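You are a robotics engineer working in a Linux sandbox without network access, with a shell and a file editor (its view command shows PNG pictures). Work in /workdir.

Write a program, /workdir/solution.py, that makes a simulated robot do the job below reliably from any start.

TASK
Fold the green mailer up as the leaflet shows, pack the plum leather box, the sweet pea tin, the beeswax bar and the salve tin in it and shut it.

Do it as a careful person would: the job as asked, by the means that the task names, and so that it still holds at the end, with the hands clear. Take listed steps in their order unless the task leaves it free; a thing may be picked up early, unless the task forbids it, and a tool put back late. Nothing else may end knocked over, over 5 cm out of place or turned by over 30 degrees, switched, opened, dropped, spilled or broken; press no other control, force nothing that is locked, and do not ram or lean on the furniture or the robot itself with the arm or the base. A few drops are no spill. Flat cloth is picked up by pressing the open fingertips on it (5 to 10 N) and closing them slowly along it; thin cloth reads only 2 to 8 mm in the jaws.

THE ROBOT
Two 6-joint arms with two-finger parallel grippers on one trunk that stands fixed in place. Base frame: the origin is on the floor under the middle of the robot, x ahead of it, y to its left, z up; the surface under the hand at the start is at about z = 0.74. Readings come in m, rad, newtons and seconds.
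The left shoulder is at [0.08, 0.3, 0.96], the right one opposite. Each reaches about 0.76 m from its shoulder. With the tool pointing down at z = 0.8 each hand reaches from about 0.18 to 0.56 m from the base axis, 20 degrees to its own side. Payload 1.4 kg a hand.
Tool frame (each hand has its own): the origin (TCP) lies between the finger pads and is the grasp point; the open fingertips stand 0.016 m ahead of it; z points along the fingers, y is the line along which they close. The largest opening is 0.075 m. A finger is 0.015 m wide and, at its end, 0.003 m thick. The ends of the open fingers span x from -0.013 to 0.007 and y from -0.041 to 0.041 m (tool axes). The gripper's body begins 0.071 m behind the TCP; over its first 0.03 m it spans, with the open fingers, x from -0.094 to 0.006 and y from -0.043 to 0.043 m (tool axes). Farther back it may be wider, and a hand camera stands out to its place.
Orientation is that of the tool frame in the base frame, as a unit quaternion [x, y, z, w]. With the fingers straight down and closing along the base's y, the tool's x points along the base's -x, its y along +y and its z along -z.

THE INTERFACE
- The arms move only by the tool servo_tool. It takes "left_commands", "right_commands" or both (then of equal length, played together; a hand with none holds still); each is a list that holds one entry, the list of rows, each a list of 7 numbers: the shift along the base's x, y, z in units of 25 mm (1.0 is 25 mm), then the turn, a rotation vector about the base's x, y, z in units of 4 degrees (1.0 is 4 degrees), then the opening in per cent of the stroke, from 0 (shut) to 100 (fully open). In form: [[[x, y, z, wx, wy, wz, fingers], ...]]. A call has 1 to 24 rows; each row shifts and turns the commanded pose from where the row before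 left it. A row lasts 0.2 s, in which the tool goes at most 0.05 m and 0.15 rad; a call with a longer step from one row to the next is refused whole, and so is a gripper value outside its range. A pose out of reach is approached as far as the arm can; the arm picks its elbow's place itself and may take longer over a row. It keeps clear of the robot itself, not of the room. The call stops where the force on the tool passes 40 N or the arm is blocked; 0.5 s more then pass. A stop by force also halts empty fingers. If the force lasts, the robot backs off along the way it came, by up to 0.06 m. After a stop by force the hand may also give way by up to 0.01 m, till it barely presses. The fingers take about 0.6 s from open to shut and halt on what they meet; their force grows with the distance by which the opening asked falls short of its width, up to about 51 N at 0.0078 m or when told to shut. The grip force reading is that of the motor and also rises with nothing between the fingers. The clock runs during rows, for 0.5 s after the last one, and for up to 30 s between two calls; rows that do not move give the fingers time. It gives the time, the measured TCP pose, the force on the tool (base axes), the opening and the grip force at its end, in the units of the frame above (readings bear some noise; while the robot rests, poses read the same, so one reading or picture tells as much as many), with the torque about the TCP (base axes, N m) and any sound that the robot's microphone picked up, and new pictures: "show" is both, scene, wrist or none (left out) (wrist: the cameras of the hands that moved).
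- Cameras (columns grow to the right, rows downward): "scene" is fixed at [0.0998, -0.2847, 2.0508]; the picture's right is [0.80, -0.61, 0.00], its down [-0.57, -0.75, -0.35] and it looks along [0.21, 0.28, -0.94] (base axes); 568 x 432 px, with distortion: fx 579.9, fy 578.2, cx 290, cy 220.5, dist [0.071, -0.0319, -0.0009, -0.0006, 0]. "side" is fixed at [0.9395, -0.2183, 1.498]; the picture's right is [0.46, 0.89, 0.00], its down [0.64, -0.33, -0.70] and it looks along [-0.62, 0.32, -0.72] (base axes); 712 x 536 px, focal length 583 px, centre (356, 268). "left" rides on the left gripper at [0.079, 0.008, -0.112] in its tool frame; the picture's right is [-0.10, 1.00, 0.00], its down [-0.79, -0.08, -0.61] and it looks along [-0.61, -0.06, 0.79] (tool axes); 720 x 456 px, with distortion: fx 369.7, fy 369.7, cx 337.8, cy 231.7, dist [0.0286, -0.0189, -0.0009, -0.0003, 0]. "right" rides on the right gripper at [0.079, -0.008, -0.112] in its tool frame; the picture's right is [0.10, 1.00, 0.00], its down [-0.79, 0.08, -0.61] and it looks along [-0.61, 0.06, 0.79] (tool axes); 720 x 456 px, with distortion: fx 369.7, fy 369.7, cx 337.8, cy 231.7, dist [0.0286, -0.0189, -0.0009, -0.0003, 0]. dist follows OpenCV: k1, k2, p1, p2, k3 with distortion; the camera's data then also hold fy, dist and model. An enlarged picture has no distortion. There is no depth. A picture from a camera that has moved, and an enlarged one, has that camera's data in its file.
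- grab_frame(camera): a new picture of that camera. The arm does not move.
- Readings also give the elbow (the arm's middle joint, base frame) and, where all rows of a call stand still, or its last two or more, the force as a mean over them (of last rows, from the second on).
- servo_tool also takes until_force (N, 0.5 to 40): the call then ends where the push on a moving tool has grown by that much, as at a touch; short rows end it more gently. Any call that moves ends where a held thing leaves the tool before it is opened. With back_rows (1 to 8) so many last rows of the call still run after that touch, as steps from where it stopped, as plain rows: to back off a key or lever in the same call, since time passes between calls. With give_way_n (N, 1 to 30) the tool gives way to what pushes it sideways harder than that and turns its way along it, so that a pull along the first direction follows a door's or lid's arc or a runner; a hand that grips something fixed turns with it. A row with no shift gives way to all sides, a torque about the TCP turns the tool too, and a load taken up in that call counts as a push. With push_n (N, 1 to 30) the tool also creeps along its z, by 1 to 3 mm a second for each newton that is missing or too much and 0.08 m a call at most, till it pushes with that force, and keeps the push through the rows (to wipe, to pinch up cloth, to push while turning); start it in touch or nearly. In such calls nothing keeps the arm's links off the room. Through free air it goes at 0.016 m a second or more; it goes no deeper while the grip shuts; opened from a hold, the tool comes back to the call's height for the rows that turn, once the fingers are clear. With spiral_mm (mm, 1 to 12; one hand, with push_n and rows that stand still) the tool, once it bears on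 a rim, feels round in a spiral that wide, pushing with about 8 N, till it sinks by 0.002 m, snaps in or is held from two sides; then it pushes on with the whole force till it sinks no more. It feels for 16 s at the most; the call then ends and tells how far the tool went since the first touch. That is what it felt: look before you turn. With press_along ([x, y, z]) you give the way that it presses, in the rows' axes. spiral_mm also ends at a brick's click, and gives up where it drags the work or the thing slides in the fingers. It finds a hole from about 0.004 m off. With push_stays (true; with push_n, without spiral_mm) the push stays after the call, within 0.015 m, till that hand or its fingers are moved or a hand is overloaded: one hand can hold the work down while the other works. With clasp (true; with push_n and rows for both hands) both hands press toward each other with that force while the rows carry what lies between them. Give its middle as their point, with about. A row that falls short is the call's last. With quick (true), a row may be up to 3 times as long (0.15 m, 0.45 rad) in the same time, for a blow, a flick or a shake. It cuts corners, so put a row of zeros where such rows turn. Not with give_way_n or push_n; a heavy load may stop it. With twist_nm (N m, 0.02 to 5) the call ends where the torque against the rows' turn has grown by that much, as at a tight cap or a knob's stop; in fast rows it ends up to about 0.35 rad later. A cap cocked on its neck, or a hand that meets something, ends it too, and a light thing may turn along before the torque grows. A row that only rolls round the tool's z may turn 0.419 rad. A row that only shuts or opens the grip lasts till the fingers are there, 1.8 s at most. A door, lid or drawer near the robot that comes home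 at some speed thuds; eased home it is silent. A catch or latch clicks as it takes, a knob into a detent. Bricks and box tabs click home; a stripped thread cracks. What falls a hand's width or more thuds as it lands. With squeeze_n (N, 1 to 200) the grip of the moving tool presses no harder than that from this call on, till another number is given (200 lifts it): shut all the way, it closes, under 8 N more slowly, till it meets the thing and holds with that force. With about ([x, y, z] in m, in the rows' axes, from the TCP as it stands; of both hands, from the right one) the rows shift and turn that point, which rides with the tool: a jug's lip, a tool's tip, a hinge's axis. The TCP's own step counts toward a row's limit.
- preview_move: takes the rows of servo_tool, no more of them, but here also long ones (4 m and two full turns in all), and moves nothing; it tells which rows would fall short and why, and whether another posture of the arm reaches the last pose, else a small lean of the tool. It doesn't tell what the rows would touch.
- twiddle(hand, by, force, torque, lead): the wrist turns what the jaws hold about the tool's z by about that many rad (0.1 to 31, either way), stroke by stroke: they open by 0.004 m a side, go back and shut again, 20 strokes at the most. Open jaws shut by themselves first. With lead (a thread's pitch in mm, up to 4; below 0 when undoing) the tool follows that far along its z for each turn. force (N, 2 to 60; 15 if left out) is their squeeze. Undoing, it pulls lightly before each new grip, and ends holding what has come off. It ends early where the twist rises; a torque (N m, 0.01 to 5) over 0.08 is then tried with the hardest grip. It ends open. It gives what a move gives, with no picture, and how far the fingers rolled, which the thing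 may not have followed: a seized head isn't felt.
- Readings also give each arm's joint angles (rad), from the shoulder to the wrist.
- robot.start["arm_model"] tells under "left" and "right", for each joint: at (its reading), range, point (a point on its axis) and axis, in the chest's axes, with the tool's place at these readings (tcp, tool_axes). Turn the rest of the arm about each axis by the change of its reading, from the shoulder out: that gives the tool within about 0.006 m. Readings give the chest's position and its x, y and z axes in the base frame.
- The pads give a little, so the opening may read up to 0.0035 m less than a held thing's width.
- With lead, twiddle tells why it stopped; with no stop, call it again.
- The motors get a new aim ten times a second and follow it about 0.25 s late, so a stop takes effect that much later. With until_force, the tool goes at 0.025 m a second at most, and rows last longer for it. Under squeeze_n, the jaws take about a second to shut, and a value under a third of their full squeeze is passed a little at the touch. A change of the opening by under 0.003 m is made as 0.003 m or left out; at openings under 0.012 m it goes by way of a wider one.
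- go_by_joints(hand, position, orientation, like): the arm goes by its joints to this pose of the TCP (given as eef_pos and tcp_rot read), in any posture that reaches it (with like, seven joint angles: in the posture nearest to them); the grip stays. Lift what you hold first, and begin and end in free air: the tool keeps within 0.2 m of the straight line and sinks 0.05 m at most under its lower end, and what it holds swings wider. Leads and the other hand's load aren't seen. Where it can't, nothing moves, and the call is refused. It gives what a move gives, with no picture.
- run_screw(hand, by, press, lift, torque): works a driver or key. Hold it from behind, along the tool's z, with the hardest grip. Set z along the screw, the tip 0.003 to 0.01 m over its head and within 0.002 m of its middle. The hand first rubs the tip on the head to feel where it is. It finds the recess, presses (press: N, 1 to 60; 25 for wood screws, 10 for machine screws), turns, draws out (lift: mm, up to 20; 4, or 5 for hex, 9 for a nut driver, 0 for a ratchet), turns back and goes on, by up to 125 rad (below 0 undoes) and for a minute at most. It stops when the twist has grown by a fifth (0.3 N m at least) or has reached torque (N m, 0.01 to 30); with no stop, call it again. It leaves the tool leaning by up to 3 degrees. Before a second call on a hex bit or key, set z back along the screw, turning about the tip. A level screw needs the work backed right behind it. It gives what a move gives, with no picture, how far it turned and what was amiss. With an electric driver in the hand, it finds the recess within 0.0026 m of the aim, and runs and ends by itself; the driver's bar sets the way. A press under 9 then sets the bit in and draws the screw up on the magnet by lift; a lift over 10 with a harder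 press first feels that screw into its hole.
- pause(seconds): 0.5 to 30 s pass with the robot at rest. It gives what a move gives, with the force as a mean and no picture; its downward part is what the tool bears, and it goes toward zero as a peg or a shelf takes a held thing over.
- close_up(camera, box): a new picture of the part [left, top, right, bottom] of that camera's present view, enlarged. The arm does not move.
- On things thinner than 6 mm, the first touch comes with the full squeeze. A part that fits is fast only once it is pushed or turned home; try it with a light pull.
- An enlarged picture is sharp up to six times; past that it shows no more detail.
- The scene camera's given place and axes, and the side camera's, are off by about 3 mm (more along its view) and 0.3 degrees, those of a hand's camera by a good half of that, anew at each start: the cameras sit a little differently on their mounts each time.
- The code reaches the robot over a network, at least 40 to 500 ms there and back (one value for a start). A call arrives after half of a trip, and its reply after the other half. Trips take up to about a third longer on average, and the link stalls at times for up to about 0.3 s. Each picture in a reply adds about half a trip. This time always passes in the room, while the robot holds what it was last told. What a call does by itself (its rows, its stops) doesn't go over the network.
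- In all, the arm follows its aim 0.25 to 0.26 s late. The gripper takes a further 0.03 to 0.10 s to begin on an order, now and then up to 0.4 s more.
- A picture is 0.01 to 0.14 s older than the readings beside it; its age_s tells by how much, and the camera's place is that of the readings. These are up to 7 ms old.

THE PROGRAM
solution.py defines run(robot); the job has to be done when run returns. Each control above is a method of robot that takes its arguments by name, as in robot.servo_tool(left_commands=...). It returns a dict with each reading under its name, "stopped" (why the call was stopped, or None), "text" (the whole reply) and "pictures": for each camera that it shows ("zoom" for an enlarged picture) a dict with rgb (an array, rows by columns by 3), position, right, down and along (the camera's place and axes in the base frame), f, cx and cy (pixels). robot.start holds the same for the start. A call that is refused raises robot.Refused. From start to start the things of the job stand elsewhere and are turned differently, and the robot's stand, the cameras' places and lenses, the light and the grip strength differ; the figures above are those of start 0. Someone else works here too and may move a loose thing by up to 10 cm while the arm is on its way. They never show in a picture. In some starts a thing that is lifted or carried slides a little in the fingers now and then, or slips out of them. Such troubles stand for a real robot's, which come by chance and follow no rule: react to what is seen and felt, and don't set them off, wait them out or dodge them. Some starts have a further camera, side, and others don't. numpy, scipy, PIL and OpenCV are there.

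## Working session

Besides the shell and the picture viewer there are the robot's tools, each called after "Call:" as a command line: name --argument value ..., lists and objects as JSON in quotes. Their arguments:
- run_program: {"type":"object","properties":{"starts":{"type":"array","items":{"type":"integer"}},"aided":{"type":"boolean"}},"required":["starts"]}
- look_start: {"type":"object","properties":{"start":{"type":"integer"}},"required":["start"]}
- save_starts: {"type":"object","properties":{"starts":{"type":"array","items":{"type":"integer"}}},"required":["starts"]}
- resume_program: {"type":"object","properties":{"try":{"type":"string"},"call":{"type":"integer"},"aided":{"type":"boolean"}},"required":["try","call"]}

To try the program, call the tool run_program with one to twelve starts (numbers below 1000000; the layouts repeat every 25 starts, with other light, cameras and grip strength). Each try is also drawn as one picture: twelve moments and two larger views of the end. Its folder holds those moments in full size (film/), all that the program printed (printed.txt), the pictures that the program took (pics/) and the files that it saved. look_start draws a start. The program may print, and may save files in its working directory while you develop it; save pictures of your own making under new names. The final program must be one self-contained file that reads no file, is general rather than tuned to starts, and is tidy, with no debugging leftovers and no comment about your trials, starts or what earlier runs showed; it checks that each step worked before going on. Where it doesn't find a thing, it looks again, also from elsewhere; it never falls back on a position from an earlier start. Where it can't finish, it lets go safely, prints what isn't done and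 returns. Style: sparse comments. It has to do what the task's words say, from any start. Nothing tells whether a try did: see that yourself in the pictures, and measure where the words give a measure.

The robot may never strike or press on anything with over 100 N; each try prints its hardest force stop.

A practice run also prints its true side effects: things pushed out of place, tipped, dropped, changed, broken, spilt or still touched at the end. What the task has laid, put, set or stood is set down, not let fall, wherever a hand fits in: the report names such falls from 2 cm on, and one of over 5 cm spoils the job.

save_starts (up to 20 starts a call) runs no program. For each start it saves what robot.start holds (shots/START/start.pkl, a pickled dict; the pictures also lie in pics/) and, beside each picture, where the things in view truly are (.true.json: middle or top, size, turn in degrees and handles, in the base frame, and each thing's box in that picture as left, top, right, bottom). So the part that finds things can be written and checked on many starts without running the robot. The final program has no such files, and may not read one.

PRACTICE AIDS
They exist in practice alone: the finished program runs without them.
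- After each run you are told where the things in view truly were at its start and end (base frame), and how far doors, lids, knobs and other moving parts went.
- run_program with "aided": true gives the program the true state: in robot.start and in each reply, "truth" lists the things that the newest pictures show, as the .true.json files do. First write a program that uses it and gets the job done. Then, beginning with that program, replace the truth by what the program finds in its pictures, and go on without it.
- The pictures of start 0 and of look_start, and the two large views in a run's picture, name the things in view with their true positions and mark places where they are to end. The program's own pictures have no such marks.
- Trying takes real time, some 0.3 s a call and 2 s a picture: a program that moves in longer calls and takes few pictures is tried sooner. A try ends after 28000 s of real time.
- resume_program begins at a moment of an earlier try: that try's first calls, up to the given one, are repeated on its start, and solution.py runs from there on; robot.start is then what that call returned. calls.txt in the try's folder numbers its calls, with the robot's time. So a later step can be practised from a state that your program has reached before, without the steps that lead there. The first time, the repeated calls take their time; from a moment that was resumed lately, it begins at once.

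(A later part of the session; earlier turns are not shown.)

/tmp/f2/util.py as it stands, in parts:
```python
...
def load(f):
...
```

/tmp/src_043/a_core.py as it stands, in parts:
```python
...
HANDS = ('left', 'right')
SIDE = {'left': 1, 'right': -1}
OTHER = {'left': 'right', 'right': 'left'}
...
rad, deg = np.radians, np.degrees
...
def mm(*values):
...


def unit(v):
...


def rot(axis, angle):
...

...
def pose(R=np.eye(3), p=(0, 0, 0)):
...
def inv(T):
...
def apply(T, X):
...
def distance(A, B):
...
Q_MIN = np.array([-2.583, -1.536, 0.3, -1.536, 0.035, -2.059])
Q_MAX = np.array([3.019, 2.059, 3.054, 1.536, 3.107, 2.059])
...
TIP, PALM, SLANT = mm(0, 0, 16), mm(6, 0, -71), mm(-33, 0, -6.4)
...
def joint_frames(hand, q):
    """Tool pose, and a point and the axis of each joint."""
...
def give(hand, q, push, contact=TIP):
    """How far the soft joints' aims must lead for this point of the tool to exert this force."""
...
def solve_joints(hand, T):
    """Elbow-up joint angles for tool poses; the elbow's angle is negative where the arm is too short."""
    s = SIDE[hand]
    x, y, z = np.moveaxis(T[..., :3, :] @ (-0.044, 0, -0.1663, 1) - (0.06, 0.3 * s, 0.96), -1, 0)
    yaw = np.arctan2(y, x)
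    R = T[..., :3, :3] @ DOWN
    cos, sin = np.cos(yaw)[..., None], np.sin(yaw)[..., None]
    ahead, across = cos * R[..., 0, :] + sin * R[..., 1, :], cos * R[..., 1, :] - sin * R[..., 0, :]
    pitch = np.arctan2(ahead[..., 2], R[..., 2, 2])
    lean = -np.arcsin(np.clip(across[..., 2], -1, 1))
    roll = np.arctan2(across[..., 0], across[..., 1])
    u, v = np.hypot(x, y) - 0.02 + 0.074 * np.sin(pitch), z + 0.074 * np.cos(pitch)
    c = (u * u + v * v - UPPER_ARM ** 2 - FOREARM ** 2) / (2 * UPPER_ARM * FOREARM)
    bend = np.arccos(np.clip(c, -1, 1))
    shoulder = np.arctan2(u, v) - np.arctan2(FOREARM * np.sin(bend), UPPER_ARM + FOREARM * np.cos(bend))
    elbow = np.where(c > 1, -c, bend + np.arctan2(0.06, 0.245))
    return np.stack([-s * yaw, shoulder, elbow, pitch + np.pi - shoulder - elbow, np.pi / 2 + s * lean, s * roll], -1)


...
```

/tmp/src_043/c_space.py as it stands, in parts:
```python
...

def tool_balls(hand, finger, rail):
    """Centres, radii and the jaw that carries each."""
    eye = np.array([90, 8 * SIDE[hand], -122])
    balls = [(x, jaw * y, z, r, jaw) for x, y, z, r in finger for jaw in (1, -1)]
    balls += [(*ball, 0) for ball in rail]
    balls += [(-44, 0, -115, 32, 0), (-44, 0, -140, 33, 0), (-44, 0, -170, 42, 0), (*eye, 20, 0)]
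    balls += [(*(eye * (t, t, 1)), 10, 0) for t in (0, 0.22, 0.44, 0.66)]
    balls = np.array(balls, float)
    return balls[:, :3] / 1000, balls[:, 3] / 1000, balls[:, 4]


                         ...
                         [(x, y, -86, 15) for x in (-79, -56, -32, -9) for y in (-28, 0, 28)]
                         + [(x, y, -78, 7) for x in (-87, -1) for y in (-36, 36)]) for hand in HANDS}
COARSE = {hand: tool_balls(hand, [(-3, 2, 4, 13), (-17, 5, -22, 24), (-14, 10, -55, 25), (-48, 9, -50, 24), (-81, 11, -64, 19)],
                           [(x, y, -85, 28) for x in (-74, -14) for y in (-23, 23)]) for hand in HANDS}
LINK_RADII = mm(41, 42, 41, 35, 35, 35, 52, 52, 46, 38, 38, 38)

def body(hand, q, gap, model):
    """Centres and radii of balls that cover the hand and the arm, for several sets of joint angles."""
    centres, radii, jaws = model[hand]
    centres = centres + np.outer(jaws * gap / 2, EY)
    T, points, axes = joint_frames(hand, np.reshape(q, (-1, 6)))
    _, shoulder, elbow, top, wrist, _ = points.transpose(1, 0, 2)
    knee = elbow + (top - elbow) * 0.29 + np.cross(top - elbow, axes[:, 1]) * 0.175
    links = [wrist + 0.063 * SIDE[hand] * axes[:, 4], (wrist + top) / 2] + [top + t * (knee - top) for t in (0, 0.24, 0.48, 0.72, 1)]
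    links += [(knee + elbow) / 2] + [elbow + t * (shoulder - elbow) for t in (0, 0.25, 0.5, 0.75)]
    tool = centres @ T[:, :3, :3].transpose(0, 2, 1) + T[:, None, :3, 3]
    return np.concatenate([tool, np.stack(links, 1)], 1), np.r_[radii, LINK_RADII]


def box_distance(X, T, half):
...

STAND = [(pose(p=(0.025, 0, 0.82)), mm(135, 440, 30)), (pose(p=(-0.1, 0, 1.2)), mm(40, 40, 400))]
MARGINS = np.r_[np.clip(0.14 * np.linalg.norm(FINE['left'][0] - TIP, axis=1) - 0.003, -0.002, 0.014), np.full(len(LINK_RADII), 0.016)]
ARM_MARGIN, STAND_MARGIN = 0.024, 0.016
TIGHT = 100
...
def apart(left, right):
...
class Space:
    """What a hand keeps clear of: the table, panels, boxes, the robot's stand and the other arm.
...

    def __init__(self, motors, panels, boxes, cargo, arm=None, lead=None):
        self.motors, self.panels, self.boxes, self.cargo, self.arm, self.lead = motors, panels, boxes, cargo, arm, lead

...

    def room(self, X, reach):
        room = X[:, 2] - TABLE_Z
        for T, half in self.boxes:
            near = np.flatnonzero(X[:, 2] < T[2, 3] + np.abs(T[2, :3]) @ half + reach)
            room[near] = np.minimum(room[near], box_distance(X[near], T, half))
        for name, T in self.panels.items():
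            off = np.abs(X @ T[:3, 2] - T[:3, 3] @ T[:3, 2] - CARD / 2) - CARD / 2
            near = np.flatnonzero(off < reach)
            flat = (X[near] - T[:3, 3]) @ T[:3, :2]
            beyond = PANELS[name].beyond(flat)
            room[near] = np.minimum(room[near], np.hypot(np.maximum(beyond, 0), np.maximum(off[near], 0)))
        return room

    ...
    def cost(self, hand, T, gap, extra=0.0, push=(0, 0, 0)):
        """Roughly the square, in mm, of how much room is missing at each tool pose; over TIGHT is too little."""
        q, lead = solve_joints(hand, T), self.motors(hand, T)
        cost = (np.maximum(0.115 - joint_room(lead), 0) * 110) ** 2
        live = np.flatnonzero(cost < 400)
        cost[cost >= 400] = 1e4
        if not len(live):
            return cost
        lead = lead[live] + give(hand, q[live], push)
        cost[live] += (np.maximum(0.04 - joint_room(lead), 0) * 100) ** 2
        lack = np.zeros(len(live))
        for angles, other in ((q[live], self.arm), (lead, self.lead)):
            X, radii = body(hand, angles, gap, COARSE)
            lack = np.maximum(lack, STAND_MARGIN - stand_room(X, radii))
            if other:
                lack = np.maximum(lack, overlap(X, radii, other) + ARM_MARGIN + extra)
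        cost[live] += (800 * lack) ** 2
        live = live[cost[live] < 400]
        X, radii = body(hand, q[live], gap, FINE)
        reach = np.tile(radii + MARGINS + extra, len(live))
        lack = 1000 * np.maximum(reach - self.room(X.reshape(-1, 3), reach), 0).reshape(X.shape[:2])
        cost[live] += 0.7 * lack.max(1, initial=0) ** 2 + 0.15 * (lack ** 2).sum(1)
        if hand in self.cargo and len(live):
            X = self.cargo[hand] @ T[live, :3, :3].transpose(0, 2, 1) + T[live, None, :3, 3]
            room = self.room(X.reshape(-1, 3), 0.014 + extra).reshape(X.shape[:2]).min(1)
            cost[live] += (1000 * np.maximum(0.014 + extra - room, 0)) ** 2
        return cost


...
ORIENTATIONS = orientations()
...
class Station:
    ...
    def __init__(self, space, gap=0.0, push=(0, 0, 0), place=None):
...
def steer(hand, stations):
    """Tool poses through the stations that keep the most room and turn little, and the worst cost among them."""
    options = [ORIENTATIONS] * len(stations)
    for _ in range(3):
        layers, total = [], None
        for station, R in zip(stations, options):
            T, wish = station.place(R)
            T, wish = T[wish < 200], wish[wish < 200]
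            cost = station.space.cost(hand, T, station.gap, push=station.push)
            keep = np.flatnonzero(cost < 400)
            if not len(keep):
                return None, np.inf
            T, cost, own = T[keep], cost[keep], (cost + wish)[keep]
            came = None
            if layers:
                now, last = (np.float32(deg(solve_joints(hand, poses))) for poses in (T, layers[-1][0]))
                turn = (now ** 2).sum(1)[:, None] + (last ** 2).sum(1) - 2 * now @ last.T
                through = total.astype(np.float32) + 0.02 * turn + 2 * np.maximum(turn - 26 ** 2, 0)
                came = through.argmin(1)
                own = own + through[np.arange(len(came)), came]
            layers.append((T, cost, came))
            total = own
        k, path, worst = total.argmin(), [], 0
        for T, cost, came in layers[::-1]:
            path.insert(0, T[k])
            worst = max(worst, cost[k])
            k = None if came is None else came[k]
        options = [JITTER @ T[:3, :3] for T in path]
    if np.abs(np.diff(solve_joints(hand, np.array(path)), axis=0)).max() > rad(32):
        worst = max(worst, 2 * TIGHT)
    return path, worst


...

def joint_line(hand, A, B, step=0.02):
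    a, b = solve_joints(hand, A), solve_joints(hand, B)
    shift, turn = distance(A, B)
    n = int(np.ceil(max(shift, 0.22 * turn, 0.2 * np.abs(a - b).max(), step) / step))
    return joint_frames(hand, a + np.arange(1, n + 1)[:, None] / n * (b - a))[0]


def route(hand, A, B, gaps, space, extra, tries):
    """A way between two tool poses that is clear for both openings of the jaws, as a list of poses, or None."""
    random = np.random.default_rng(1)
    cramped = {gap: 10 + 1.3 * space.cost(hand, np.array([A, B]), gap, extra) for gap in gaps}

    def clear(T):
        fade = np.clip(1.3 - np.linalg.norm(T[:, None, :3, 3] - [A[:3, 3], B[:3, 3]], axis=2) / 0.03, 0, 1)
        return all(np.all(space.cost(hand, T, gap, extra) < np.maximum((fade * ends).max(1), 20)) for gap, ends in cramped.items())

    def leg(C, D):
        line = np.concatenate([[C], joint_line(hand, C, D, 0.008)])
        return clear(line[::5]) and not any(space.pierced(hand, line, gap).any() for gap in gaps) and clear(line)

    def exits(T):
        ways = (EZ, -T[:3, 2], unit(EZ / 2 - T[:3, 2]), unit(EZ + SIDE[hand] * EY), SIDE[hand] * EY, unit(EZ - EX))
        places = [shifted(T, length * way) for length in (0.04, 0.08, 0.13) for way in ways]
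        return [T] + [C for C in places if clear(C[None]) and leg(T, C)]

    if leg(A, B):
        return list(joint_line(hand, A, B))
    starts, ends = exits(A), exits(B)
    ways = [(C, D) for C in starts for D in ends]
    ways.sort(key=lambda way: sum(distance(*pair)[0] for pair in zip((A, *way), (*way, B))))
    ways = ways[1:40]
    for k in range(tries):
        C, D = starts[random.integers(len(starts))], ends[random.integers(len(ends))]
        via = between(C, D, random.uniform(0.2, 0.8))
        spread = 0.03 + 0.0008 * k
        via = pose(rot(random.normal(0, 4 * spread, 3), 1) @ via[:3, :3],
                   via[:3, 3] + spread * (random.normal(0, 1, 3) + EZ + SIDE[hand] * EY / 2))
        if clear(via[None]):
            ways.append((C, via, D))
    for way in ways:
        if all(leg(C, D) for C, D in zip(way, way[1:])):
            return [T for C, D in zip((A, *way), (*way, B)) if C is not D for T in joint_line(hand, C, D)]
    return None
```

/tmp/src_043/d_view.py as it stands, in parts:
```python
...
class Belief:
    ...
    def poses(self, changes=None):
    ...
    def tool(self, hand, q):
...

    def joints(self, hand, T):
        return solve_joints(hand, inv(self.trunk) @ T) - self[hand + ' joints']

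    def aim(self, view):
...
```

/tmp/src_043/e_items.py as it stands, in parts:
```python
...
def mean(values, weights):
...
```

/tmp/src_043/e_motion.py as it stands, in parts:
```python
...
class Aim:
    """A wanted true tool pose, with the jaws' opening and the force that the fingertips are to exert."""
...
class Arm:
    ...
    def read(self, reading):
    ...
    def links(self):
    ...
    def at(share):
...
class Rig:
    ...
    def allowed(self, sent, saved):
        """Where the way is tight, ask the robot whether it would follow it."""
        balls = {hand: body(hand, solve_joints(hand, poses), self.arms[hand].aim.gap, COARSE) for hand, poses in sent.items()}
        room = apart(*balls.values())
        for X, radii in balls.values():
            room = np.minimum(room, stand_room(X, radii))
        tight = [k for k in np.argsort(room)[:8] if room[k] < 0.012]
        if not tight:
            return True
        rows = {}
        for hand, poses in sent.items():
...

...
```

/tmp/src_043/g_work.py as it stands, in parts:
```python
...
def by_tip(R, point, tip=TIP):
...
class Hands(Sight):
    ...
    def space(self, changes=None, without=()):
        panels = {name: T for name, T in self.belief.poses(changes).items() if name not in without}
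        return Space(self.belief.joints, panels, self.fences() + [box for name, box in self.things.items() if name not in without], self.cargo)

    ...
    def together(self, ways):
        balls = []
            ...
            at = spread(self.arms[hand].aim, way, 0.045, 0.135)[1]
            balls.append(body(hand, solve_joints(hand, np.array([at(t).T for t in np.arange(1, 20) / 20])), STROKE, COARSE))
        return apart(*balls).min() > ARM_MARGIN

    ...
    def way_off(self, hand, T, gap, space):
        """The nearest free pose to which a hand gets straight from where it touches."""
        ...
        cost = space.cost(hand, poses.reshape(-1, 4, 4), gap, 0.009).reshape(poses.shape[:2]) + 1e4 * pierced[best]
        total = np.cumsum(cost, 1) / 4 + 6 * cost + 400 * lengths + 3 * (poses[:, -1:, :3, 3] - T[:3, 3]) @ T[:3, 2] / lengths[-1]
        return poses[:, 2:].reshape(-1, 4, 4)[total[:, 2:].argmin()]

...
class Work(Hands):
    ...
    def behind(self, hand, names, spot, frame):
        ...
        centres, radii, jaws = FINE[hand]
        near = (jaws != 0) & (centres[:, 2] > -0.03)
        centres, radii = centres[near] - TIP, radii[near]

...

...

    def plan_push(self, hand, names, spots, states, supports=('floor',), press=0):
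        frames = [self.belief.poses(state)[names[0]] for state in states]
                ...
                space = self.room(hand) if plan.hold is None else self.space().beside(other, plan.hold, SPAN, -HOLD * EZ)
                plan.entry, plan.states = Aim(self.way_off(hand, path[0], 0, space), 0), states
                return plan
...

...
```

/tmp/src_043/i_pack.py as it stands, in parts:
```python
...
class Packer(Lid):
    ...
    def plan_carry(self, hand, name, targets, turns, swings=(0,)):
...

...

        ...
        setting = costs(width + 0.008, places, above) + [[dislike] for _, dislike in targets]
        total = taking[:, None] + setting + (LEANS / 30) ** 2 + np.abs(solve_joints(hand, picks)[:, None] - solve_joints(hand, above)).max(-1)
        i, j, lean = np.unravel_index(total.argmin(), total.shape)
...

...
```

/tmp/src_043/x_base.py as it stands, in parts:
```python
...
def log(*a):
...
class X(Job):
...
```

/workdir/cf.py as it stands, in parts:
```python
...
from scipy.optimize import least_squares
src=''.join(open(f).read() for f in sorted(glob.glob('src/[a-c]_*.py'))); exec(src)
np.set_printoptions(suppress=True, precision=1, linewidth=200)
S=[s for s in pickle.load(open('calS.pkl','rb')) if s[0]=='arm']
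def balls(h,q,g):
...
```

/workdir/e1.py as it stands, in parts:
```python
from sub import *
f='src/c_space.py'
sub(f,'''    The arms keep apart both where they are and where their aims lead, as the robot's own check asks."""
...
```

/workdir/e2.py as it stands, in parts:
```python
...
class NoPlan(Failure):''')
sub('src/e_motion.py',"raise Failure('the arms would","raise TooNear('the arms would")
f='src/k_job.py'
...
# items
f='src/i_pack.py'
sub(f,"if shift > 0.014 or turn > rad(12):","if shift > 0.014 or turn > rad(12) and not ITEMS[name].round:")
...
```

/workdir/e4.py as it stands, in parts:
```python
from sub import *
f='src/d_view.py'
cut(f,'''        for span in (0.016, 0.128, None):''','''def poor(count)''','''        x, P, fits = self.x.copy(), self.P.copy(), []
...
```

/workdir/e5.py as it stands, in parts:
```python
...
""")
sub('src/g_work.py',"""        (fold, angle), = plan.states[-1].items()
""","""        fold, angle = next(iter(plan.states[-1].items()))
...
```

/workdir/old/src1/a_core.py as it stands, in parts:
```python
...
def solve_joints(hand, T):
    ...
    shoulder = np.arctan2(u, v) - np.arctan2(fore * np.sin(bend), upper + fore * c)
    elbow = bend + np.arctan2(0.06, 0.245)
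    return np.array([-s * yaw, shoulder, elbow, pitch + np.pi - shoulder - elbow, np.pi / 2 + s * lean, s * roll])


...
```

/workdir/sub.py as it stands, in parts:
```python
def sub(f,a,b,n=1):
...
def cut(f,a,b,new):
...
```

```bash
cd /workdir; cat > cf2.py <<'EOF'
import pickle, glob, numpy as np
from scipy.optimize import least_squares
src=''.join(open(f).read() for f in sorted(glob.glob('src/[a-c]_*.py'))); exec(src)
np.set_printoptions(suppress=True, precision=1, linewidth=200)
S=[s for s in pickle.load(open('calS.pkl','rb')) if s[0]=='arm']
def frames(h,q):
    T,p,ax=joint_frames(h,q); _,sh,el,top,wr,_=p; y=ax[1]
    def F(a): a=unit(a); return np.c_[a,y,np.cross(a,y)]
    f=SIDE[h]*ax[4]; z=T[:3,2]
    return np.array([T[:3,:3]]*22+[np.c_[f,np.cross(z,f),z],F(wr-top)]+[F(top-el)]*6+[F(el-sh)]*4)
XS=[];FS=[];free=[]
for _,m,k,q,g in S:
    qq={h:(q[h][22] if k==23 else (q[h][k]+q[h][k-1])/2) for h in HANDS}
    XS.append([body(h,qq[h],g[h],COARSE)[0][0] for h in HANDS]); FS.append([frames(h,qq[h]) for h in HANDS]); free.append(k==23)
XS=np.array(XS)*1000; FS=np.array(FS); free=np.array(free); r0=body('left',qq['left'],0,COARSE)[1]*1000; n=34
hand=np.arange(n)<22
def model(p,tau):
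    P=p.reshape(n,4); X=XS+np.einsum('shnij,nj->shni',FS,P[:,:3]); r=r0+P[:,3]
    V=X[:,0,:,None]-X[:,1,None]; L=np.linalg.norm(V,axis=-1); d=L-r[:,None]-r+25*(hand[:,None]&hand)
    m=d.min((1,2)); w=np.exp(-(d-m[:,None,None])/tau); Z=w.sum((1,2)); w/=Z[:,None,None]
    U=V/L[...,None]*w[...,None]
    J=np.zeros((len(m),n,4)); J[...,:3]=np.einsum('sni,snij->snj',U.sum(2),FS[:,0])-np.einsum('sni,snij->snj',U.sum(1),FS[:,1]); J[...,3]=-w.sum(2)-w.sum(1)
    return m-tau*np.log(Z),J.reshape(len(m),-1),m
p=np.zeros(n*4); reg=np.tile([.12,.12,.12,.2],n)*np.repeat(np.where(hand,2,1),4)
for tau in (6,4,2,1):
    for it in range(25):
        m,J,h=model(p,tau); w=np.where(free&(m>0),0,1)*np.where(m>0,2,1)/np.sqrt(1+(m/4)**2)
        p-=.6*np.linalg.solve(J.T@(w[:,None]*J)+np.diag(reg**2+.05),J.T@(w*m)+reg**2*p)
print(np.percentile(h[~free],[0,1,5,25,50,75,95,99,100]))
P=p.reshape(n,4)
for i in range(n):
    if np.abs(P[i]).max()>4: print(i,P[i,:3],r0[i],round(r0[i]+P[i,3]))
EOF
time python3 cf2.py
```

```text
[-16.8 -14.1  -8.5  -3.2  -0.6   1.2   4.6   7.1  11.4]
0 [11.8  2.8  5.6] 13.0 13
1 [  3.9 -21.2  -7.8] 13.0 7
2 [ 5.4 -1.4  7.9] 24.0 23
3 [ 9.  13.1 -4.3] 24.0 23
4 [ 7.   7.4 14.7] 25.0 19
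5 [ 8.4 -1.9 -4.6] 25.0 19
6 [ 6.5 -0.9  1.9] 24.0 23
7 [6.4 0.9 6.8] 24.0 27
8 [ 2.9 12.  17.8] 19.0 17
9 [-1.6  8.6  1.3] 19.0 16
10 [ -4.2 -24.1  25.1] 28.0 22
11 [-2.5 20.2 20.7] 28.0 22
12 [-16.2 -23.5  22.4] 28.0 23
13 [-16.   24.5  22.5] 28.0 18
14 [-14.9   2.2  16.5] 32.0 36
15 [-8.5 -0.6 10.5] 33.0 29
16 [ -4.    1.  -19.3] 42.0 31
17 [  9.    4.  -11.5] 20.0 11
20 [ 0.4 -6.   9.6] 10.0 11
21 [22.5 -4.2  2.2] 10.0 14
22 [ 7.2  1.2 -2.3] 41.0 34
23 [15.   0.  -3.2] 42.0 38
24 [ 4.4 -0.5 -4.1] 41.0 48
25 [18.  -4.6 10.8] 35.0 43
26 [ 4.6 -4.3 -4. ] 35.0 28
27 [-12.1  -4.1   3.2] 35.0 32
28 [-15.6  24.2 -10.2] 52.0 49
29 [-6.6 -1.6 17.5] 52.0 83
real	0m10.512s
user	0m18.273s
sys	0m1.282s
```

```bash
cd /workdir; cat > cf3.py <<'EOF'
import pickle, glob, numpy as np
src=''.join(open(f).read() for f in sorted(glob.glob('src/[a-c]_*.py'))); exec(src)
np.set_printoptions(suppress=True, precision=1, linewidth=200)
S=pickle.load(open('calS.pkl','rb'))
from collections import defaultdict
G=defaultdict(list)
for what,m,k,q,g in S:
    if what!='stand' or k==23: continue
    X,r=body(m,(q[m][k]+q[m][k-1])/2,g[m],COARSE); d=box_distance(X[0,:-3],*STAND[0])-r[:-3]; i=d.argmin(); x,y,z=X[0,i]
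    G[('cam' if 17<=i<22 else 'other', 'front' if z<.85 and z>.79 else 'below' if z<=.79 else 'top' if x<.16 else 'edge')].append((1000*d[i],abs(y)*1000,z*1000))
for k,v in sorted(G.items()): v=np.array(v); print(k,len(v),np.percentile(v[:,0],[0,25,50,75,100]),v[:,1:].mean(0))
L=np.array([39,45,50,42,35,35,54,85,46,38,38,38])/1000
out=[]
for what,m,k,q,g in S:
    if what!='arm' or k==23: continue
    (X,a),(Y,b)=(body(h,(q[h][k]+q[h][k-1])/2,g[h],COARSE) for h in HANDS); a[22:]=L; b[22:]=L
    out.append(apart((X,a),(Y,b))[0]*1000)
print(np.percentile(out,[0,5,25,50,75,95,99,100]))
EOF
python3 cf3.py; grep -n "STEP\|TROUBLE\|reach" runs/043_start118/log.txt | sed -n '14,40p' | cut -c1-230
```

```text
('cam', 'below') 30 [-13.8 -10.8  -9.8  -7.7  -1.6] [123.  783.5]
('cam', 'edge') 12 [-5.9 -4.4 -3.9 -1.9  4.7] [238.2 863. ]
('cam', 'front') 80 [-13.4  -8.8  -7.7  -6.   -2.9] [133.6 809.9]
('cam', 'top') 5 [-2.3  1.9  2.8  3.8  4.1] [215.1 872.1]
('other', 'below') 2 [-3.5 -3.2 -2.9 -2.6 -2.3] [259.3 782. ]
('other', 'edge') 80 [-7.5  8.1 12.5 16.5 21.6] [ 72.3 867.5]
('other', 'front') 20 [-9.   0.2  5.   8.1 16.6] [157.  833.4]
[-30.2 -15.9  -7.9  -3.1   2.4  10.1  15.1  18.7]
233:STEP 13 fold the right front ear 1 place [0.381 0.033 1.06 ] left ears
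244:STEP 14 fold the right back ear 1 place [0.381 0.033 1.065] left ears
254:STEP 15 lift the right side 1 place [0.381 0.033 0.841] left ears
275:STEP 16 lift the right side 2 place [0.381 0.033 0.839] left ears
289:STEP 17 fold the right side 1 place [0.381 0.033 0.692] left ears
314:STEP 18 lift the left side 1 place [0.38  0.033 0.571] right side
330:STEP 19 fold the left side 1 place [0.38  0.033 0.8  ] right side
352:315 548s l [20, 96, 21] e[7, -4, 6] F[0, 3, 22] g20  ["left hand out of reach, approached as far as the arm can: row 11 (row 11: the arm would meet the robot's body; short by 0.005 m and 0.017 rad)"]
354:TROUBLE Stopped('a hand was held up (out of reach)') 
356:STEP 20 fold the left side 2 place [0.382 0.032 0.165] right side
393:STEP 21 fold the left front ear 2 place [ 0.39   0.02  -2.704] right side
403:STEP 22 move the salve tin aside 1 place [ 0.39   0.021 -2.609] right side
406:STEP 23 lift the left side 2 place [ 0.39   0.021 -2.609] right side
418:STEP 24 fold the left side 3 place [ 0.39   0.021 -2.617] right side
453:STEP 25 fold the left side 4 place [ 0.391  0.027 -3.041] right side
475:TROUBLE Stopped('a hand was held up (stopped in row 13 (left hand): the force on the tool passed its limit at 40 N (the readings are from after the stop); the commanded pose is now the measured one)') 
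477:STEP 26 fold the left back ear 2 place [ 0.393  0.028 -3.967] right side
489:STEP 27 lift the left side 3 place [ 0.393  0.018 -3.579] right side
492:TROUBLE NoPlan('no hand can get at the side') 
495:STEP 28 shift the mailer 1 place [ 0.393  0.018 -3.627] right side
503:STEP 29 fold the left side 5 place [ 0.396  0.037 -0.144] right side
```

```bash
cd /workdir; cat sub.py; cat > p1.py <<'EOF'
from sub import *
f='src/c_space.py'
sub(f,'''def tool_balls(hand, finger, rail):
    """Centres, radii and the jaw that carries each."""''','''def tool_balls(hand, finger, rail, links):
    """Centres of the hand's balls, the radii of these and of the links' balls, and the jaw that carries each."""''')
sub(f,"return balls[:, :3] / 1000, balls[:, 3] / 1000, balls[:, 4]","return balls[:, :3] / 1000, np.r_[balls[:, 3], links] / 1000, balls[:, 4]")
sub(f,'''for y in (-36, 36)]) for hand in HANDS}''','''for y in (-36, 36)],
                         (41, 42, 41, 35, 35, 35, 52, 52, 46, 38, 38, 38)) for hand in HANDS}''')
sub(f,'''for y in (-23, 23)]) for hand in HANDS}
LINK_RADII = mm(41, 42, 41, 35, 35, 35, 52, 52, 46, 38, 38, 38)''','''for y in (-23, 23)],
                           (40, 45, 50, 42, 35, 35, 54, 85, 46, 38, 38, 38)) for hand in HANDS}''')
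sub(f,"return np.concatenate([tool, np.stack(links, 1)], 1), np.r_[radii, LINK_RADII]","return np.concatenate([tool, np.stack(links, 1)], 1), radii")
sub(f,"(pose(p=(-0.1, 0, 1.2)), mm(40, 40, 400))]","(pose(p=(0.025, 0, 0.85)), mm(138, 160, 18)),\n         (pose(p=(-0.1, 0, 1.2)), mm(40, 40, 400))]")
sub(f,"np.full(len(LINK_RADII), 0.016)]","np.full(12, 0.016)]")
sub(f,"ARM_MARGIN, STAND_MARGIN = 0.024, 0.016","ARM_MARGIN, STAND_MARGIN = 0.026, 0.016")
cut(f,"    def __init__(self, motors, panels","    def room(self",'''    def __init__(self, belief, panels, boxes, cargo, arm=None, lead=None):
        self.belief, self.panels, self.boxes, self.cargo, self.arm, self.lead = belief, panels, boxes, cargo, arm, lead

    def beside(self, hand, T, gap, push=(0, 0, 0)):
        q = self.belief.links(hand, T)
        lead = q - self.belief[hand + ' joints'] + give(hand, q, push)
        arm, lead = ((X[0], radii) for X, radii in (body(hand, angles, gap, COARSE) for angles in (q, lead)))
        return Space(self.belief, self.panels, self.boxes, self.cargo, arm, lead)

''')
sub(f,'''        q, lead = solve_joints(hand, T), self.motors(hand, T)
''','''        q = self.belief.links(hand, T)
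        lead = q - self.belief[hand + ' joints']
''')
sub(f,"self.room(X.reshape(-1, 3), reach), 0)","self.room(apply(self.belief.trunk, X.reshape(-1, 3)), reach), 0)")
sub(f,"    options = [ORIENTATIONS] * len(stations)\n","    options, links = [ORIENTATIONS] * len(stations), stations[0].space.belief.links\n")
sub(f,"np.float32(deg(solve_joints(hand, poses)))","np.float32(deg(links(hand, poses)))")
sub(f,"np.diff(solve_joints(hand, np.array(path)), axis=0)","np.diff(links(hand, np.array(path)), axis=0)")
cut(f,"def joint_line(","def route(",'''def joint_line(hand, A, B, belief, step=0.02):
    a, b = np.clip(belief.joints(hand, np.array([A, B])), Q_MIN, Q_MAX)
    shift, turn = distance(A, B)
    n = int(np.ceil(max(shift, 0.22 * turn, 0.2 * np.abs(a - b).max(), step) / step))
    return belief.tool(hand, a + np.arange(1, n + 1)[:, None] / n * (b - a))


''')
sub(f,"joint_line(hand, C, D, 0.008)","joint_line(hand, C, D, space.belief, 0.008)")
sub(f,"list(joint_line(hand, A, B))","list(joint_line(hand, A, B, space.belief))")
sub(f,"for T in joint_line(hand, C, D)]","for T in joint_line(hand, C, D, space.belief)]")
f='src/d_view.py'
sub(f,'''    def joints(self, hand, T):
        return solve_joints(hand, inv(self.trunk) @ T) - self[hand + ' joints']
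''','''    def links(self, hand, T):
        return solve_joints(hand, inv(self.trunk) @ T)

    def joints(self, hand, T):
        return self.links(hand, T) - self[hand + ' joints']
''')
f='src/g_work.py'
sub(f,"Space(self.belief.joints, panels","Space(self.belief, panels")
sub(f,"body(hand, solve_joints(hand, np.array([at(t).T","body(hand, self.belief.joints(hand, np.array([at(t).T")
f='src/i_pack.py'
sub(f,"np.abs(solve_joints(hand, picks)[:, None] - solve_joints(hand, above))","np.abs(self.belief.links(hand, picks)[:, None] - self.belief.links(hand, above))")
f='src/e_motion.py'
sub(f,"if room[k] < 0.012]","if room[k] < 0.022]")
EOF
python3 p1.py; grep -n "solve_joints\|LINK_RADII" src/*.py dry.py | cut -c1-170; cat dry.py; cat d4.py
```

```text
def sub(f,a,b,n=1):
    f='/workdir/'+f
    s=open(f).read(); assert s.count(a)>=1,(f,a); open(f,'w').write(s.replace(a,b) if n==0 else s.replace(a,b,n))
def cut(f,a,b,new):
    f='/workdir/'+f
    s=open(f).read(); i=s.index(a); j=s.index(b,i+1) if b else len(s); open(f,'w').write(s[:i]+new+s[j:])
src/a_core.py:130:def solve_joints(hand, T):
src/d_view.py:208:        return solve_joints(hand, inv(self.trunk) @ T)
src/e_motion.py:166:        balls = {hand: body(hand, solve_joints(hand, poses), self.arms[hand].aim.gap, COARSE) for hand, poses in sent.items()}
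src/x_base.py:67:                d = solve_joints(h, a.sent) - a.q
src/x_base.py:98:                    s.data.append(dict(n=s.n, h=h, q=a.q, before=before[h], cmd=solve_joints(h, a.sent), wanted=a.wanted, way=a.way, push=a.aim.push, row
src/x_base.py:111:                if joint_room(solve_joints(h, a.T)) < .02: log('   TIGHT', h, solve_joints(h, a.T))
"""kinematic dry run of the job"""
import sys,glob,pickle,json,time,io,os
os.environ['OMP_NUM_THREADS']=os.environ['OPENBLAS_NUM_THREADS']='1'
from util import load,truth,Image
for _f in sorted(glob.glob('/workdir/src/[a-w]_*.py')): exec(compile(open(_f).read(),_f,'exec'))
exec(compile(open('/workdir/src/x_base.py').read().replace("open('log.txt', 'w')","sys.stdout"),'x_base','exec'))
_d=open('/workdir/dev.py').read(); exec(_d[_d.index('def true_M'):])
VERB=[0]
def log(*a):
    if VERB[0]: print(*a)
class Fake:
    class Refused(Exception): pass
    def __init__(s,st): s.start=pickle.load(open(f'/workdir/shots/{st}/start.pkl','rb'))
class Dry(X):
    noise=0; width=.04; hist=()
    def move(s,paths,step=.025,turn=.11,rest=0,**k):
        P={h:spread(s.arms[h].aim,p,step,turn) for h,p in paths.items()}
        s.t+=.2*(np.ceil(max(l for l,_ in P.values()))+rest+1)+.8
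        for h,(l,at) in P.items():
            a=s.arms[h]; was=a.aim.gap; a.aim=at(1); a.path=s.belief.joints(h,a.aim.T); a.push=a.aim.push; a.q=a.wanted=a.path-slack(loads(h,a.path,a.push),a.way); a.sent=joint_frames(h,a.q)[0]
            a.gap=a.aim.gap or (a.gap if was==0 else {SQUEEZE:.06,CARRY:s.width,35:.009,40:.002}.get(k.get('squeeze_n'),0))
            if k.get('squeeze_n')==6: s.clicks+=2; a.gap=.009
    def look(s,cameras=None,folds=()):
        s.t+=.4
        if s.noise and cameras is None: s.belief.x[s.belief.at['place']]+=s.rng.normal(0,s.noise,3)*(1,1,6)
        for name, T in s.packed.items(): s.things[name] = s.belief.M @ T, ITEMS[name].half
        return [],np.array([50.,50.])
    def carry(s,plan,name): s.width=plan.width; super().carry(plan,name)
    def report(s): pass
    def refind(s,*a): pass
    def watch_for_items(s,*a): pass
    def check_contents(s): s.arrange(PARKED); s.checked=True
    def settle(s,*a,**k): pass
    def checkpoint(s,n): pass
    def let_go(s):
        if s.grip in('front','ears') and not s.belief.locked and not s.handing: put(s,front=43)
        super().let_go()
    handing=False
    def hold(s,*a):
        s.handing=True; super().hold(*a); s.handing=False
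    def announce(s,what):
        log('STEP',what,round(s.t),s.belief['place']*(1,1,57.3),f'cpu {time.process_time():.0f}')
        s.hist+=(what,)
        if what==s.until: raise SystemExit
    until=None
    def trouble(s,f):
        s.hist+=('!! '+repr(f),); log(traceback.format_exc()[-600:] if not isinstance(f,Failure) else repr(f))
def mk(st=None,P=None,seed=0,**ang):
    w=Dry(Fake(16 if st is None else st)); M=true_M(st) if P is None else pose(rot(EZ,rad(P[2])),(P[0],P[1],.74))
    w.belief.set('place',(*M[:2,3],heading(M)),.001); w.rng=np.random.default_rng(seed)
    w.home=M[:3,3]; w.edge=w.outline()[:,0].min()-.015
    if st is not None:
        for n,t in truth(st).items():
            if n in ITEM_NAMES: w.things[n]=pose(rot(EZ,rad(t['yaw'])),t['centre']),np.array(t['size'])/2
    w.move({h:[PARKED[h]] for h in HANDS}); put(w,**ang); return w
def put(w,**ang):
    for k,v in ang.items(): w.belief.set(LONG.get(k,k),rad(v),.01)
def ck(f):
    return Dry.restore(None,f)
def pic(w,views=((180,50),(-90,25),(-35,30)),hands=None,state=None,size=.7,text=''):
    H=hands or [(h,a.aim.T,a.aim.gap) for h,a in w.arms.items()]
    return [draw(w.belief.poses(state),H,w.M[:3,3]+.08*EZ,az=az+deg(heading(w.M)),el=el,size=size,boxes=list(w.things.values()),text=text) for az,el in views]
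if __name__=='__main__':
    VERB[0]=int(sys.argv[2]) if len(sys.argv)>2 else 0
    for st in eval(sys.argv[1]):
        w=mk(st); w.noise=float(sys.argv[3]) if len(sys.argv)>3 else 0; c=time.process_time()
        if len(w.things)<4: print(st,'missing',set(ITEMS)-set(w.things)); w.packed={n:pose(p=ITEMS[n].place+.011*EZ) for n in ITEMS if n not in w.things}; w.things.update({n:(pose(p=(2,0,0)),ITEMS[n].half) for n in w.packed})
        so=sys.stdout
        r=w.work()
        print(st,r,f't={w.t:.0f} cpu={time.process_time()-c:.0f}',[h for k,h in enumerate(w.hist) if h.startswith(('!!','move')) or h in w.hist[:k]],flush=True)
from d2 import *
def tips(w,P): return (apply(inv(w.M),np.array([apply(T,TIP) for T in P]))*1000).round().astype(int).tolist()
for run,k,calls in (('118',3,(43,44)),('104',3,(51,)),('110',3,None),('109',5,None)):
    w=ck(f'043_start{run}/ck_{k:02d}.pkl')
    class Done(Exception): pass
    def begin(plan):
        h=plan.hand; print(run,h,'entry',tips(w,[plan.entry.T]),'path',tips(w,[a.T for a in plan.path[:3]]),'z',(plan.entry.T[:3,2]@w.M[:3,:3]).round(2),'x',(plan.entry.T[:3,0]@w.M[:3,:3]).round(2))
        ways=w.ways({h:plan.entry,OTHER[h]:Aim(shifted(plan.hold,.03*EZ),SPAN)})
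        print('  way',tips(w,[a.T for a in ways[h]])[-14:],[round(float(a.rows),2) for a in ways[h][-14:]])
        print('  cost',w.space().cost(h,np.array([a.T for a in ways[h][-14:]]),0).round())
        wing=w.belief.poses()[h+' wing']; print('  wing frame: entry',(apply(inv(wing),apply(plan.entry.T,TIP))*1000).round(),'first',(apply(inv(wing),apply(plan.path[0].T,TIP))*1000).round())
        raise Done
    w.begin=begin
    try: w.fold_back()
    except Done: pass
    D=pickle.load(open(f'runs/043_start{run}/data.pkl','rb'))
    for d in D:
        if calls and d['n'] in calls and d['h']==('right' if run=='118' else 'left'): print('  sent',d['n'],tips(w,poses_of(d))[-12:])
```

```bash
cd /workdir; cat > p2.py <<'EOF'
from sub import *
f='src/a_core.py'
sub(f,"elbow = np.where(c > 1, -c, bend + np.arctan2(0.06, 0.245))","elbow = bend + np.arctan2(0.06, 0.245)")
sub(f,"the elbow's angle is negative where the arm is too short","the arm is stretched out where it is too short")
f='src/g_work.py'
sub(f,'''        total = np.cumsum(cost, 1) / 4''','''        tips = space.room((poses[..., :3, :] @ (*TIP, 1)).reshape(-1, 3), 0.018).reshape(cost.shape)
        cost += 0.2 * (1000 * np.maximum(0.018 - tips, 0)) ** 2
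        total = np.cumsum(cost, 1) / 4''')
EOF
python3 p2.py; time python3 d4.py 2>&1 | grep -v sent | cut -c1-420
```

```text
Traceback (most recent call last):
  File "/workdir/d4.py", line 14, in <module>
    try: w.fold_back()
         ~~~~~~~~~~~^^
  File "/workdir/src/k_job.py", line 150, in fold_back
    plan = best_plan(plans, 'lid', 85)
  File "/workdir/src/g_work.py", line 69, in best_plan
    plan = cheapest(plans, good)
  File "/workdir/src/g_work.py", line 61, in cheapest
    for plan in filter(None, plans):
                ~~~~~~^^^^^^^^^^^^^
  File "/workdir/src/k_job.py", line 148, in <genexpr>
    plans = (dearer(self.plan_back(hand, *spot), extra + 40 * low * self.tries[hand + ' lid push'])
                    ~~~~~~~~~~~~~~^^^^^^^^^^^^^
  File "/workdir/src/k_job.py", line 143, in plan_back
    return self.plan_push(hand, ('back', wing, 'lid', 'tuck'), spots, states, SIDES[OTHER[hand]][::2], 16)
           ~~~~~~~~~~~~~~^^^^^^^^^^^^^^^^^^^^^^^^^^^^^^^^^^^^^^^^^^^^^^^^^^^^^^^^^^^^^^^^^^^^^^^^^^^^^^^^^
  File "/workdir/src/g_work.py", line 576, in plan_push
    stations.append(Station(self.room(hand, state), 0, push, self.behind(hand, names, spot, frame)))
                                                             ~~~~~~~~~~~^^^^^^^^^^^^^^^^^^^^^^^^^^
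  File "/workdir/src/g_work.py", line 557, in behind
    centres, radii = centres[near] - TIP, radii[near]
                                          ~~~~~^^^^^^
IndexError: boolean index did not match indexed array along axis 0; size of axis is 106 but size of corresponding boolean axis is 94
real	0m0.600s
user	0m0.490s
sys	0m0.092s
```

```bash
cd /workdir; cat > p3.py <<'EOF'
from sub import *
f='src/g_work.py'
sub(f,"near = (jaws != 0) & (centres[:, 2] > -0.03)","near = np.flatnonzero((jaws != 0) & (centres[:, 2] > -0.03))")
EOF
python3 p3.py; time python3 d4.py 2>&1 | grep -v sent | cut -c1-420
```

```text
118 right entry [[176, -113, 33]] path [[195, -112, 41], [183, -112, 68], [165, -112, 92]] z [-0.03  0.99 -0.14] x [-0.98 -0.05 -0.19]
  way [[59, -229, 42], [76, -212, 37], [93, -196, 33], [108, -181, 30], [122, -168, 28], [135, -155, 27], [146, -144, 27], [156, -135, 27], [163, -127, 28], [169, -121, 29], [173, -117, 31], [175, -114, 32], [176, -113, 33], [176, -113, 33]] [0.75, 1.05, 1.35, 1.35, 1.35, 1.35, 1.35, 1.35, 1.35, 1.35, 1.35, 1.35, 1.35, 0.01]
  cost [ 0.  0.  0.  0.  0.  0.  0.  3. 17. 23. 16. 17. 49. 49.]
  wing frame: entry [ 179. -113.  -16.] first [ 200. -112.  -17.]
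104 left entry [[178, 174, 54]] path [[200, 112, 30], [186, 112, 64], [168, 112, 89]] z [ 0.18 -0.91 -0.38] x [-0.95 -0.26  0.19]
  way [[59, 216, 115], [72, 208, 109], [85, 200, 103], [97, 194, 98], [109, 188, 93], [120, 183, 88], [131, 179, 83], [141, 176, 78], [150, 173, 73], [159, 172, 68], [166, 172, 64], [172, 172, 59], [178, 174, 54], [178, 174, 54]] [0.45, 0.45, 0.45, 0.45, 0.45, 0.75, 0.75, 0.75, 0.75, 1.05, 1.05, 1.35, 1.35, 0.01]
  cost [0. 0. 0. 0. 0. 0. 0. 0. 0. 0. 0. 0. 0. 0.]
  wing frame: entry [190. 174.   4.] first [200. 112. -27.]
110 left entry [[194, 170, 63]] path [[196, 112, 40], [184, 112, 67], [167, 112, 90]] z [ 0.06 -0.98 -0.16] x [-1.   -0.05 -0.07]
  way [[129, 139, 93], [131, 143, 98], [133, 148, 103], [135, 154, 109], [136, 161, 114], [138, 169, 120], [149, 169, 112], [160, 169, 104], [169, 169, 96], [177, 169, 88], [184, 170, 80], [190, 170, 71], [194, 170, 63], [194, 170, 63]] [1.05, 1.05, 1.05, 1.05, 0.75, 0.75, 1.05, 1.05, 1.05, 1.05, 1.35, 1.35, 1.35, 0.01]
  cost [ 0.  0.  0.  0.  0.  7.  8.  8.  8.  9.  9. 10. 10. 10.]
  wing frame: entry [208. 170.   3.] first [200. 112. -19.]
109 left entry [[188, 132, 42]] path [[195, 112, 42], [184, 112, 68], [166, 112, 92]] z [ 0.04 -0.98 -0.2 ] x [-1.   -0.04 -0.01]
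  way [[118, 311, 114], [133, 294, 107], [147, 276, 100], [159, 259, 93], [169, 242, 87], [177, 225, 81], [184, 209, 75], [189, 194, 69], [193, 179, 63], [194, 166, 58], [194, 153, 52], [192, 142, 47], [188, 132, 42], [188, 132, 42]] [0.45, 0.45, 0.45, 0.45, 0.45, 0.45, 0.75, 1.05, 1.35, 1.35, 1.35, 1.35, 1.35, 0.01]
  cost [ 0.  0.  0.  0.  0.  0.  0.  0.  0.  0.  0.  0. 28. 28.]
  wing frame: entry [194. 132. -15.] first [200. 112. -18.]
real	0m35.405s
user	0m33.992s
sys	0m1.378s
```

```bash
cd /workdir; cat > p4.py <<'EOF'
from sub import *
f='src/g_work.py'
sub(f,"def plan_push(self, hand, names, spots, states, supports=('floor',), press=0):","def plan_push(self, hand, names, spots, states, supports=('floor',), press=0, way_in=None):")
sub(f,"Aim(self.way_off(hand, path[0], 0, space), 0), states","Aim((way_in or self.way_off)(hand, path[0], 0, space), 0), states")
sub(f,'''    def plan_push(self''','''    def under_wing(self, hand, T, gap, space):
        """A free pose from which the fingertips pass well under the wing's edge."""
        s, frame = SIDE[hand], self.belief.poses()[f'{hand} wing']
        options = list(product((195, 210, 225), (170, 178), (-12, -15), (0, 6, 12, 18)))
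        poses = np.array([by_tip(rot(frame[:3, 0], s * rad(dip)) @ T[:3, :3], apply(frame, mm(x, s * y, z))) for x, y, z, dip in options])
        return poses[np.argmin(space.cost(hand, poses, gap, 0.004) + [dip / 3 + x / 10 + y / 4 + z for x, y, z, dip in options])]

    def plan_push(self''')
f='src/k_job.py'
sub(f,"SIDES[OTHER[hand]][::2], 16)","SIDES[OTHER[hand]][::2], 16, self.under_wing)")
EOF
python3 p4.py; time python3 d4.py 2>&1 | grep -v sent | cut -c1-300; for r in 106 111 112 114; do grep -A22 "STEP .* brace" runs/043_start$r/log.txt | grep "LOOK\|MID\|STEP\|^[0-9]" | head -13 | sed -e 's/ Linner.*back/ back/;s/ [LR][a-z]*:[-0-9?()]*//g' | cut -c1-120; done
```

```text
118 right entry [[189, -170, 43]] path [[195, -112, 41], [183, -112, 68], [165, -112, 92]] z [ 0.1   0.9  -0.42] x [-0.98  0.02 -0.19]
  way [[125, -153, 54], [129, -152, 54], [132, -152, 55], [136, -153, 56], [140, -154, 57], [144, -156, 59], [148, -159, 62], [152, -162, 65], [156, -166, 68], [160, -171, 72], [171, -171, 63], [180, -170, 53], [189, -170, 43], [189, -170, 43]] [1.05, 1.05, 1.05, 1.05, 1.05, 1.05, 1.05, 1.05, 1.05, 
  cost [0. 0. 0. 0. 0. 0. 0. 0. 0. 0. 0. 0. 0. 0.]
  wing frame: entry [ 195. -170.  -12.] first [ 200. -112.  -17.]
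104 left entry [[190, 170, 39]] path [[200, 112, 30], [186, 112, 64], [168, 112, 89]] z [ 0.18 -0.91 -0.38] x [-0.95 -0.26  0.19]
  way [[70, 213, 112], [84, 205, 106], [97, 197, 99], [110, 190, 93], [123, 185, 87], [135, 179, 80], [145, 175, 74], [155, 172, 68], [165, 170, 62], [173, 168, 57], [180, 168, 51], [186, 169, 45], [190, 170, 39], [190, 170, 39]] [0.45, 0.45, 0.45, 0.45, 0.45, 0.75, 0.75, 1.05, 1.05, 1.35, 1.35, 1.3
  cost [0. 0. 0. 0. 0. 0. 0. 0. 0. 0. 0. 0. 0. 0.]
  wing frame: entry [195. 170. -15.] first [200. 112. -27.]
110 left entry [[190, 170, 41]] path [[196, 112, 40], [184, 112, 67], [167, 112, 90]] z [ 0.1  -0.96 -0.26] x [-0.99 -0.08 -0.08]
  way [[154, 170, 115], [160, 177, 120], [166, 186, 126], [172, 185, 118], [177, 185, 110], [181, 186, 102], [185, 188, 94], [187, 190, 86], [189, 194, 77], [189, 198, 69], [190, 189, 59], [190, 179, 50], [190, 170, 41], [190, 170, 41]] [0.75, 0.75, 0.45, 0.75, 0.75, 0.75, 0.75, 1.05, 1.05, 1.35, 1.
  cost [0. 0. 0. 0. 0. 0. 0. 0. 0. 0. 0. 0. 0. 0.]
  wing frame: entry [195. 170. -15.] first [200. 112. -19.]
109 left entry [[189, 170, 43]] path [[195, 112, 42], [184, 112, 68], [166, 112, 92]] z [ 0.12 -0.92 -0.38] x [-0.99 -0.12 -0.03]
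  way [[50, 228, 130], [67, 219, 123], [82, 209, 116], [98, 201, 109], [112, 194, 101], [125, 187, 94], [138, 182, 87], [150, 177, 79], [160, 174, 72], [169, 171, 65], [177, 170, 57], [184, 169, 50], [189, 170, 43], [189, 170, 43]] [0.45, 0.45, 0.45, 0.45, 0.45, 0.75, 0.75, 1.05, 1.05, 1.05, 1.35, 1
  cost [0. 0. 0. 0. 0. 0. 0. 0. 0. 0. 0. 0. 0. 0.]
  wing frame: entry [195. 170. -15.] first [200. 112. -18.]
STEP 11 brace the walls 1 place [0.383 0.072 1.419] right front
172 340s l [24, 73, 105] e[-2, -1, -2] F[2, 1, -2] g67  
   LOOK [71, 61] 173 340s dM [2.5, -1.6] 0.5  back:75 front:86 lid:1
174 342s l [23, 73, 82] e[-2, -1, -2] F[-1, 2, 3] g67  
175 345s l [2, 71, 70] e[-3, -2, 0] F[1, 2, 19] g67  
   MID 176 345s dM [2.5, -1.6] 0.5  back:89(75) front:86 lid:1
177 347s r [-68, -62, 39] e[2, -2, -2] F[0, -1, -4] g2  
178 348s r [-68, -61, 39] e[1, -1, -2] F[0, 0, -2] g26  
179 349s r [-72, -72, 84] e[1, 0, 0] F[-1, 0, -2] g26  
180 351s l [1, 71, 68] e[-3, -2, -2] F[2, 0, 18] g60  
   LOOK [542, 369] 184 351s dM [2.2, -1.6] 0.6  back:92 front:89
STEP 12 fold the right front ear 1 place [0.383 0.072 1.381] left ears
185 365s r [-114, -146, 65] e[-22, 13, 21] F[3, 2, -1] g0  
STEP 11 brace the walls 1 place [ 0.379  0.057 -1.048] right front
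146 347s l [58, 197, 114] e[34, 124, 8] F[5, 2, -1] g0  
147 351s l [25, 73, 106] e[0, 0, -1] F[4, 1, -1] g66  
   LOOK [72, 66] 148 351s dM [0.4, -2.6] 0.1  back:75 front:86 lid:1
149 353s l [24, 74, 83] e[-1, 1, -1] F[0, 1, 2] g66  
150 356s l [6, 72, 73] e[1, -1, 3] F[0, 2, 18] g66  
   MID 151 356s dM [0.4, -2.6] 0.1  back:89(75) front:86 lid:1
152 358s r [-70, -66, 38] e[0, -4, -3] F[2, 2, -5] g2  
153 359s r [-68, -63, 43] e[1, -2, 3] F[0, 0, -2] g27  
154 360s r [-73, -76, 85] e[-1, -2, 1] F[-1, -1, -2] g27  
155 362s l [4, 73, 71] e[-1, 0, 1] F[2, 1, 17] g60  
   LOOK [677, 521] 159 362s dM [-0.7, -2.6] 0.0  back:92 front:89
STEP 12 fold the right front ear 1 place [ 0.38   0.057 -1.   ] left ears
STEP 9 brace the walls 1 place [ 0.38  -0.092 -5.545] left front
132 264s r [21, -75, 104] e[-3, 0, -3] F[-1, 0, 2] g66  
   LOOK [66, 59] 133 264s dM [-2.3, -0.8] -0.5  back:76 front:86 lid:1
134 266s r [22, -75, 84] e[-2, 0, 0] F[-1, 0, 1] g66  
135 268s r [1, -73, 71] e[-4, 2, 1] F[1, -2, 19] g66  
   MID 136 268s dM [-2.3, -0.8] -0.5  back:88(75) front:86 lid:1
137 270s l [-70, 64, 38] e[0, 2, -3] F[-3, 2, 0] g2  
138 271s l [-70, 63, 38] e[-1, 2, -3] F[-2, 2, 0] g26  
139 273s l [-72, 75, 83] e[0, 1, -2] F[-1, 0, -3] g26  
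140 274s r [0, -74, 70] e[-5, 1, 0] F[1, -1, 20] g62  
   LOOK [672, 554] 144 274s dM [-2.7, -1.2] -0.5  back:90 front:88
STEP 10 fold the left front ear 1 place [ 0.381 -0.092 -5.518] right ears
145 287s l [-120, 145, 65] e[-27, -13, 22] F[4, -2, -2] g0  
STEP 10 brace the walls 1 place [0.389 0.007 0.836] left front
   LOOK [807, 720] 145 275s dM [0.9, -1.4] 0.2  back:73 front:87 lid:1
STEP 11 shift the mailer 1 place [0.389 0.006 0.828] left front
146 286s r [-58, -344, 227] e[26, -40, 53] F[5, 0, 2] g40  
147 288s r [-82, -303, 174] e[1, 2, 0] F[0, 0, 2] g40  
148 290s l [-69, 37, 38] e[-1, 4, -3] F[-2, 4, 2] g2  
149 291s l [-68, 35, 39] e[-1, 2, -2] F[0, 2, 14] g2  
   LOOK [811, 760] 153 291s dM [-0.3, -2.8] 0.2  back:72 front:86 lid:1
STEP 12 brace the walls 2 place [ 0.391 -0.019 -1.192] left front
   LOOK [813, 767] 157 291s dM [-0.3, -2.9] 0.2  back:72 front:86 lid:1
STEP 13 shift the mailer 2 place [ 0.391 -0.019 -1.207] left front
158 297s l [-80, 61, 39] e[4, 1, -2] F[5, -2, 0] g2  
159 298s l [-80, 60, 39] e[4, -1, -2] F[3, -2, 9] g2  
real	0m27.759s
user	0m26.087s
sys	0m1.647s
```

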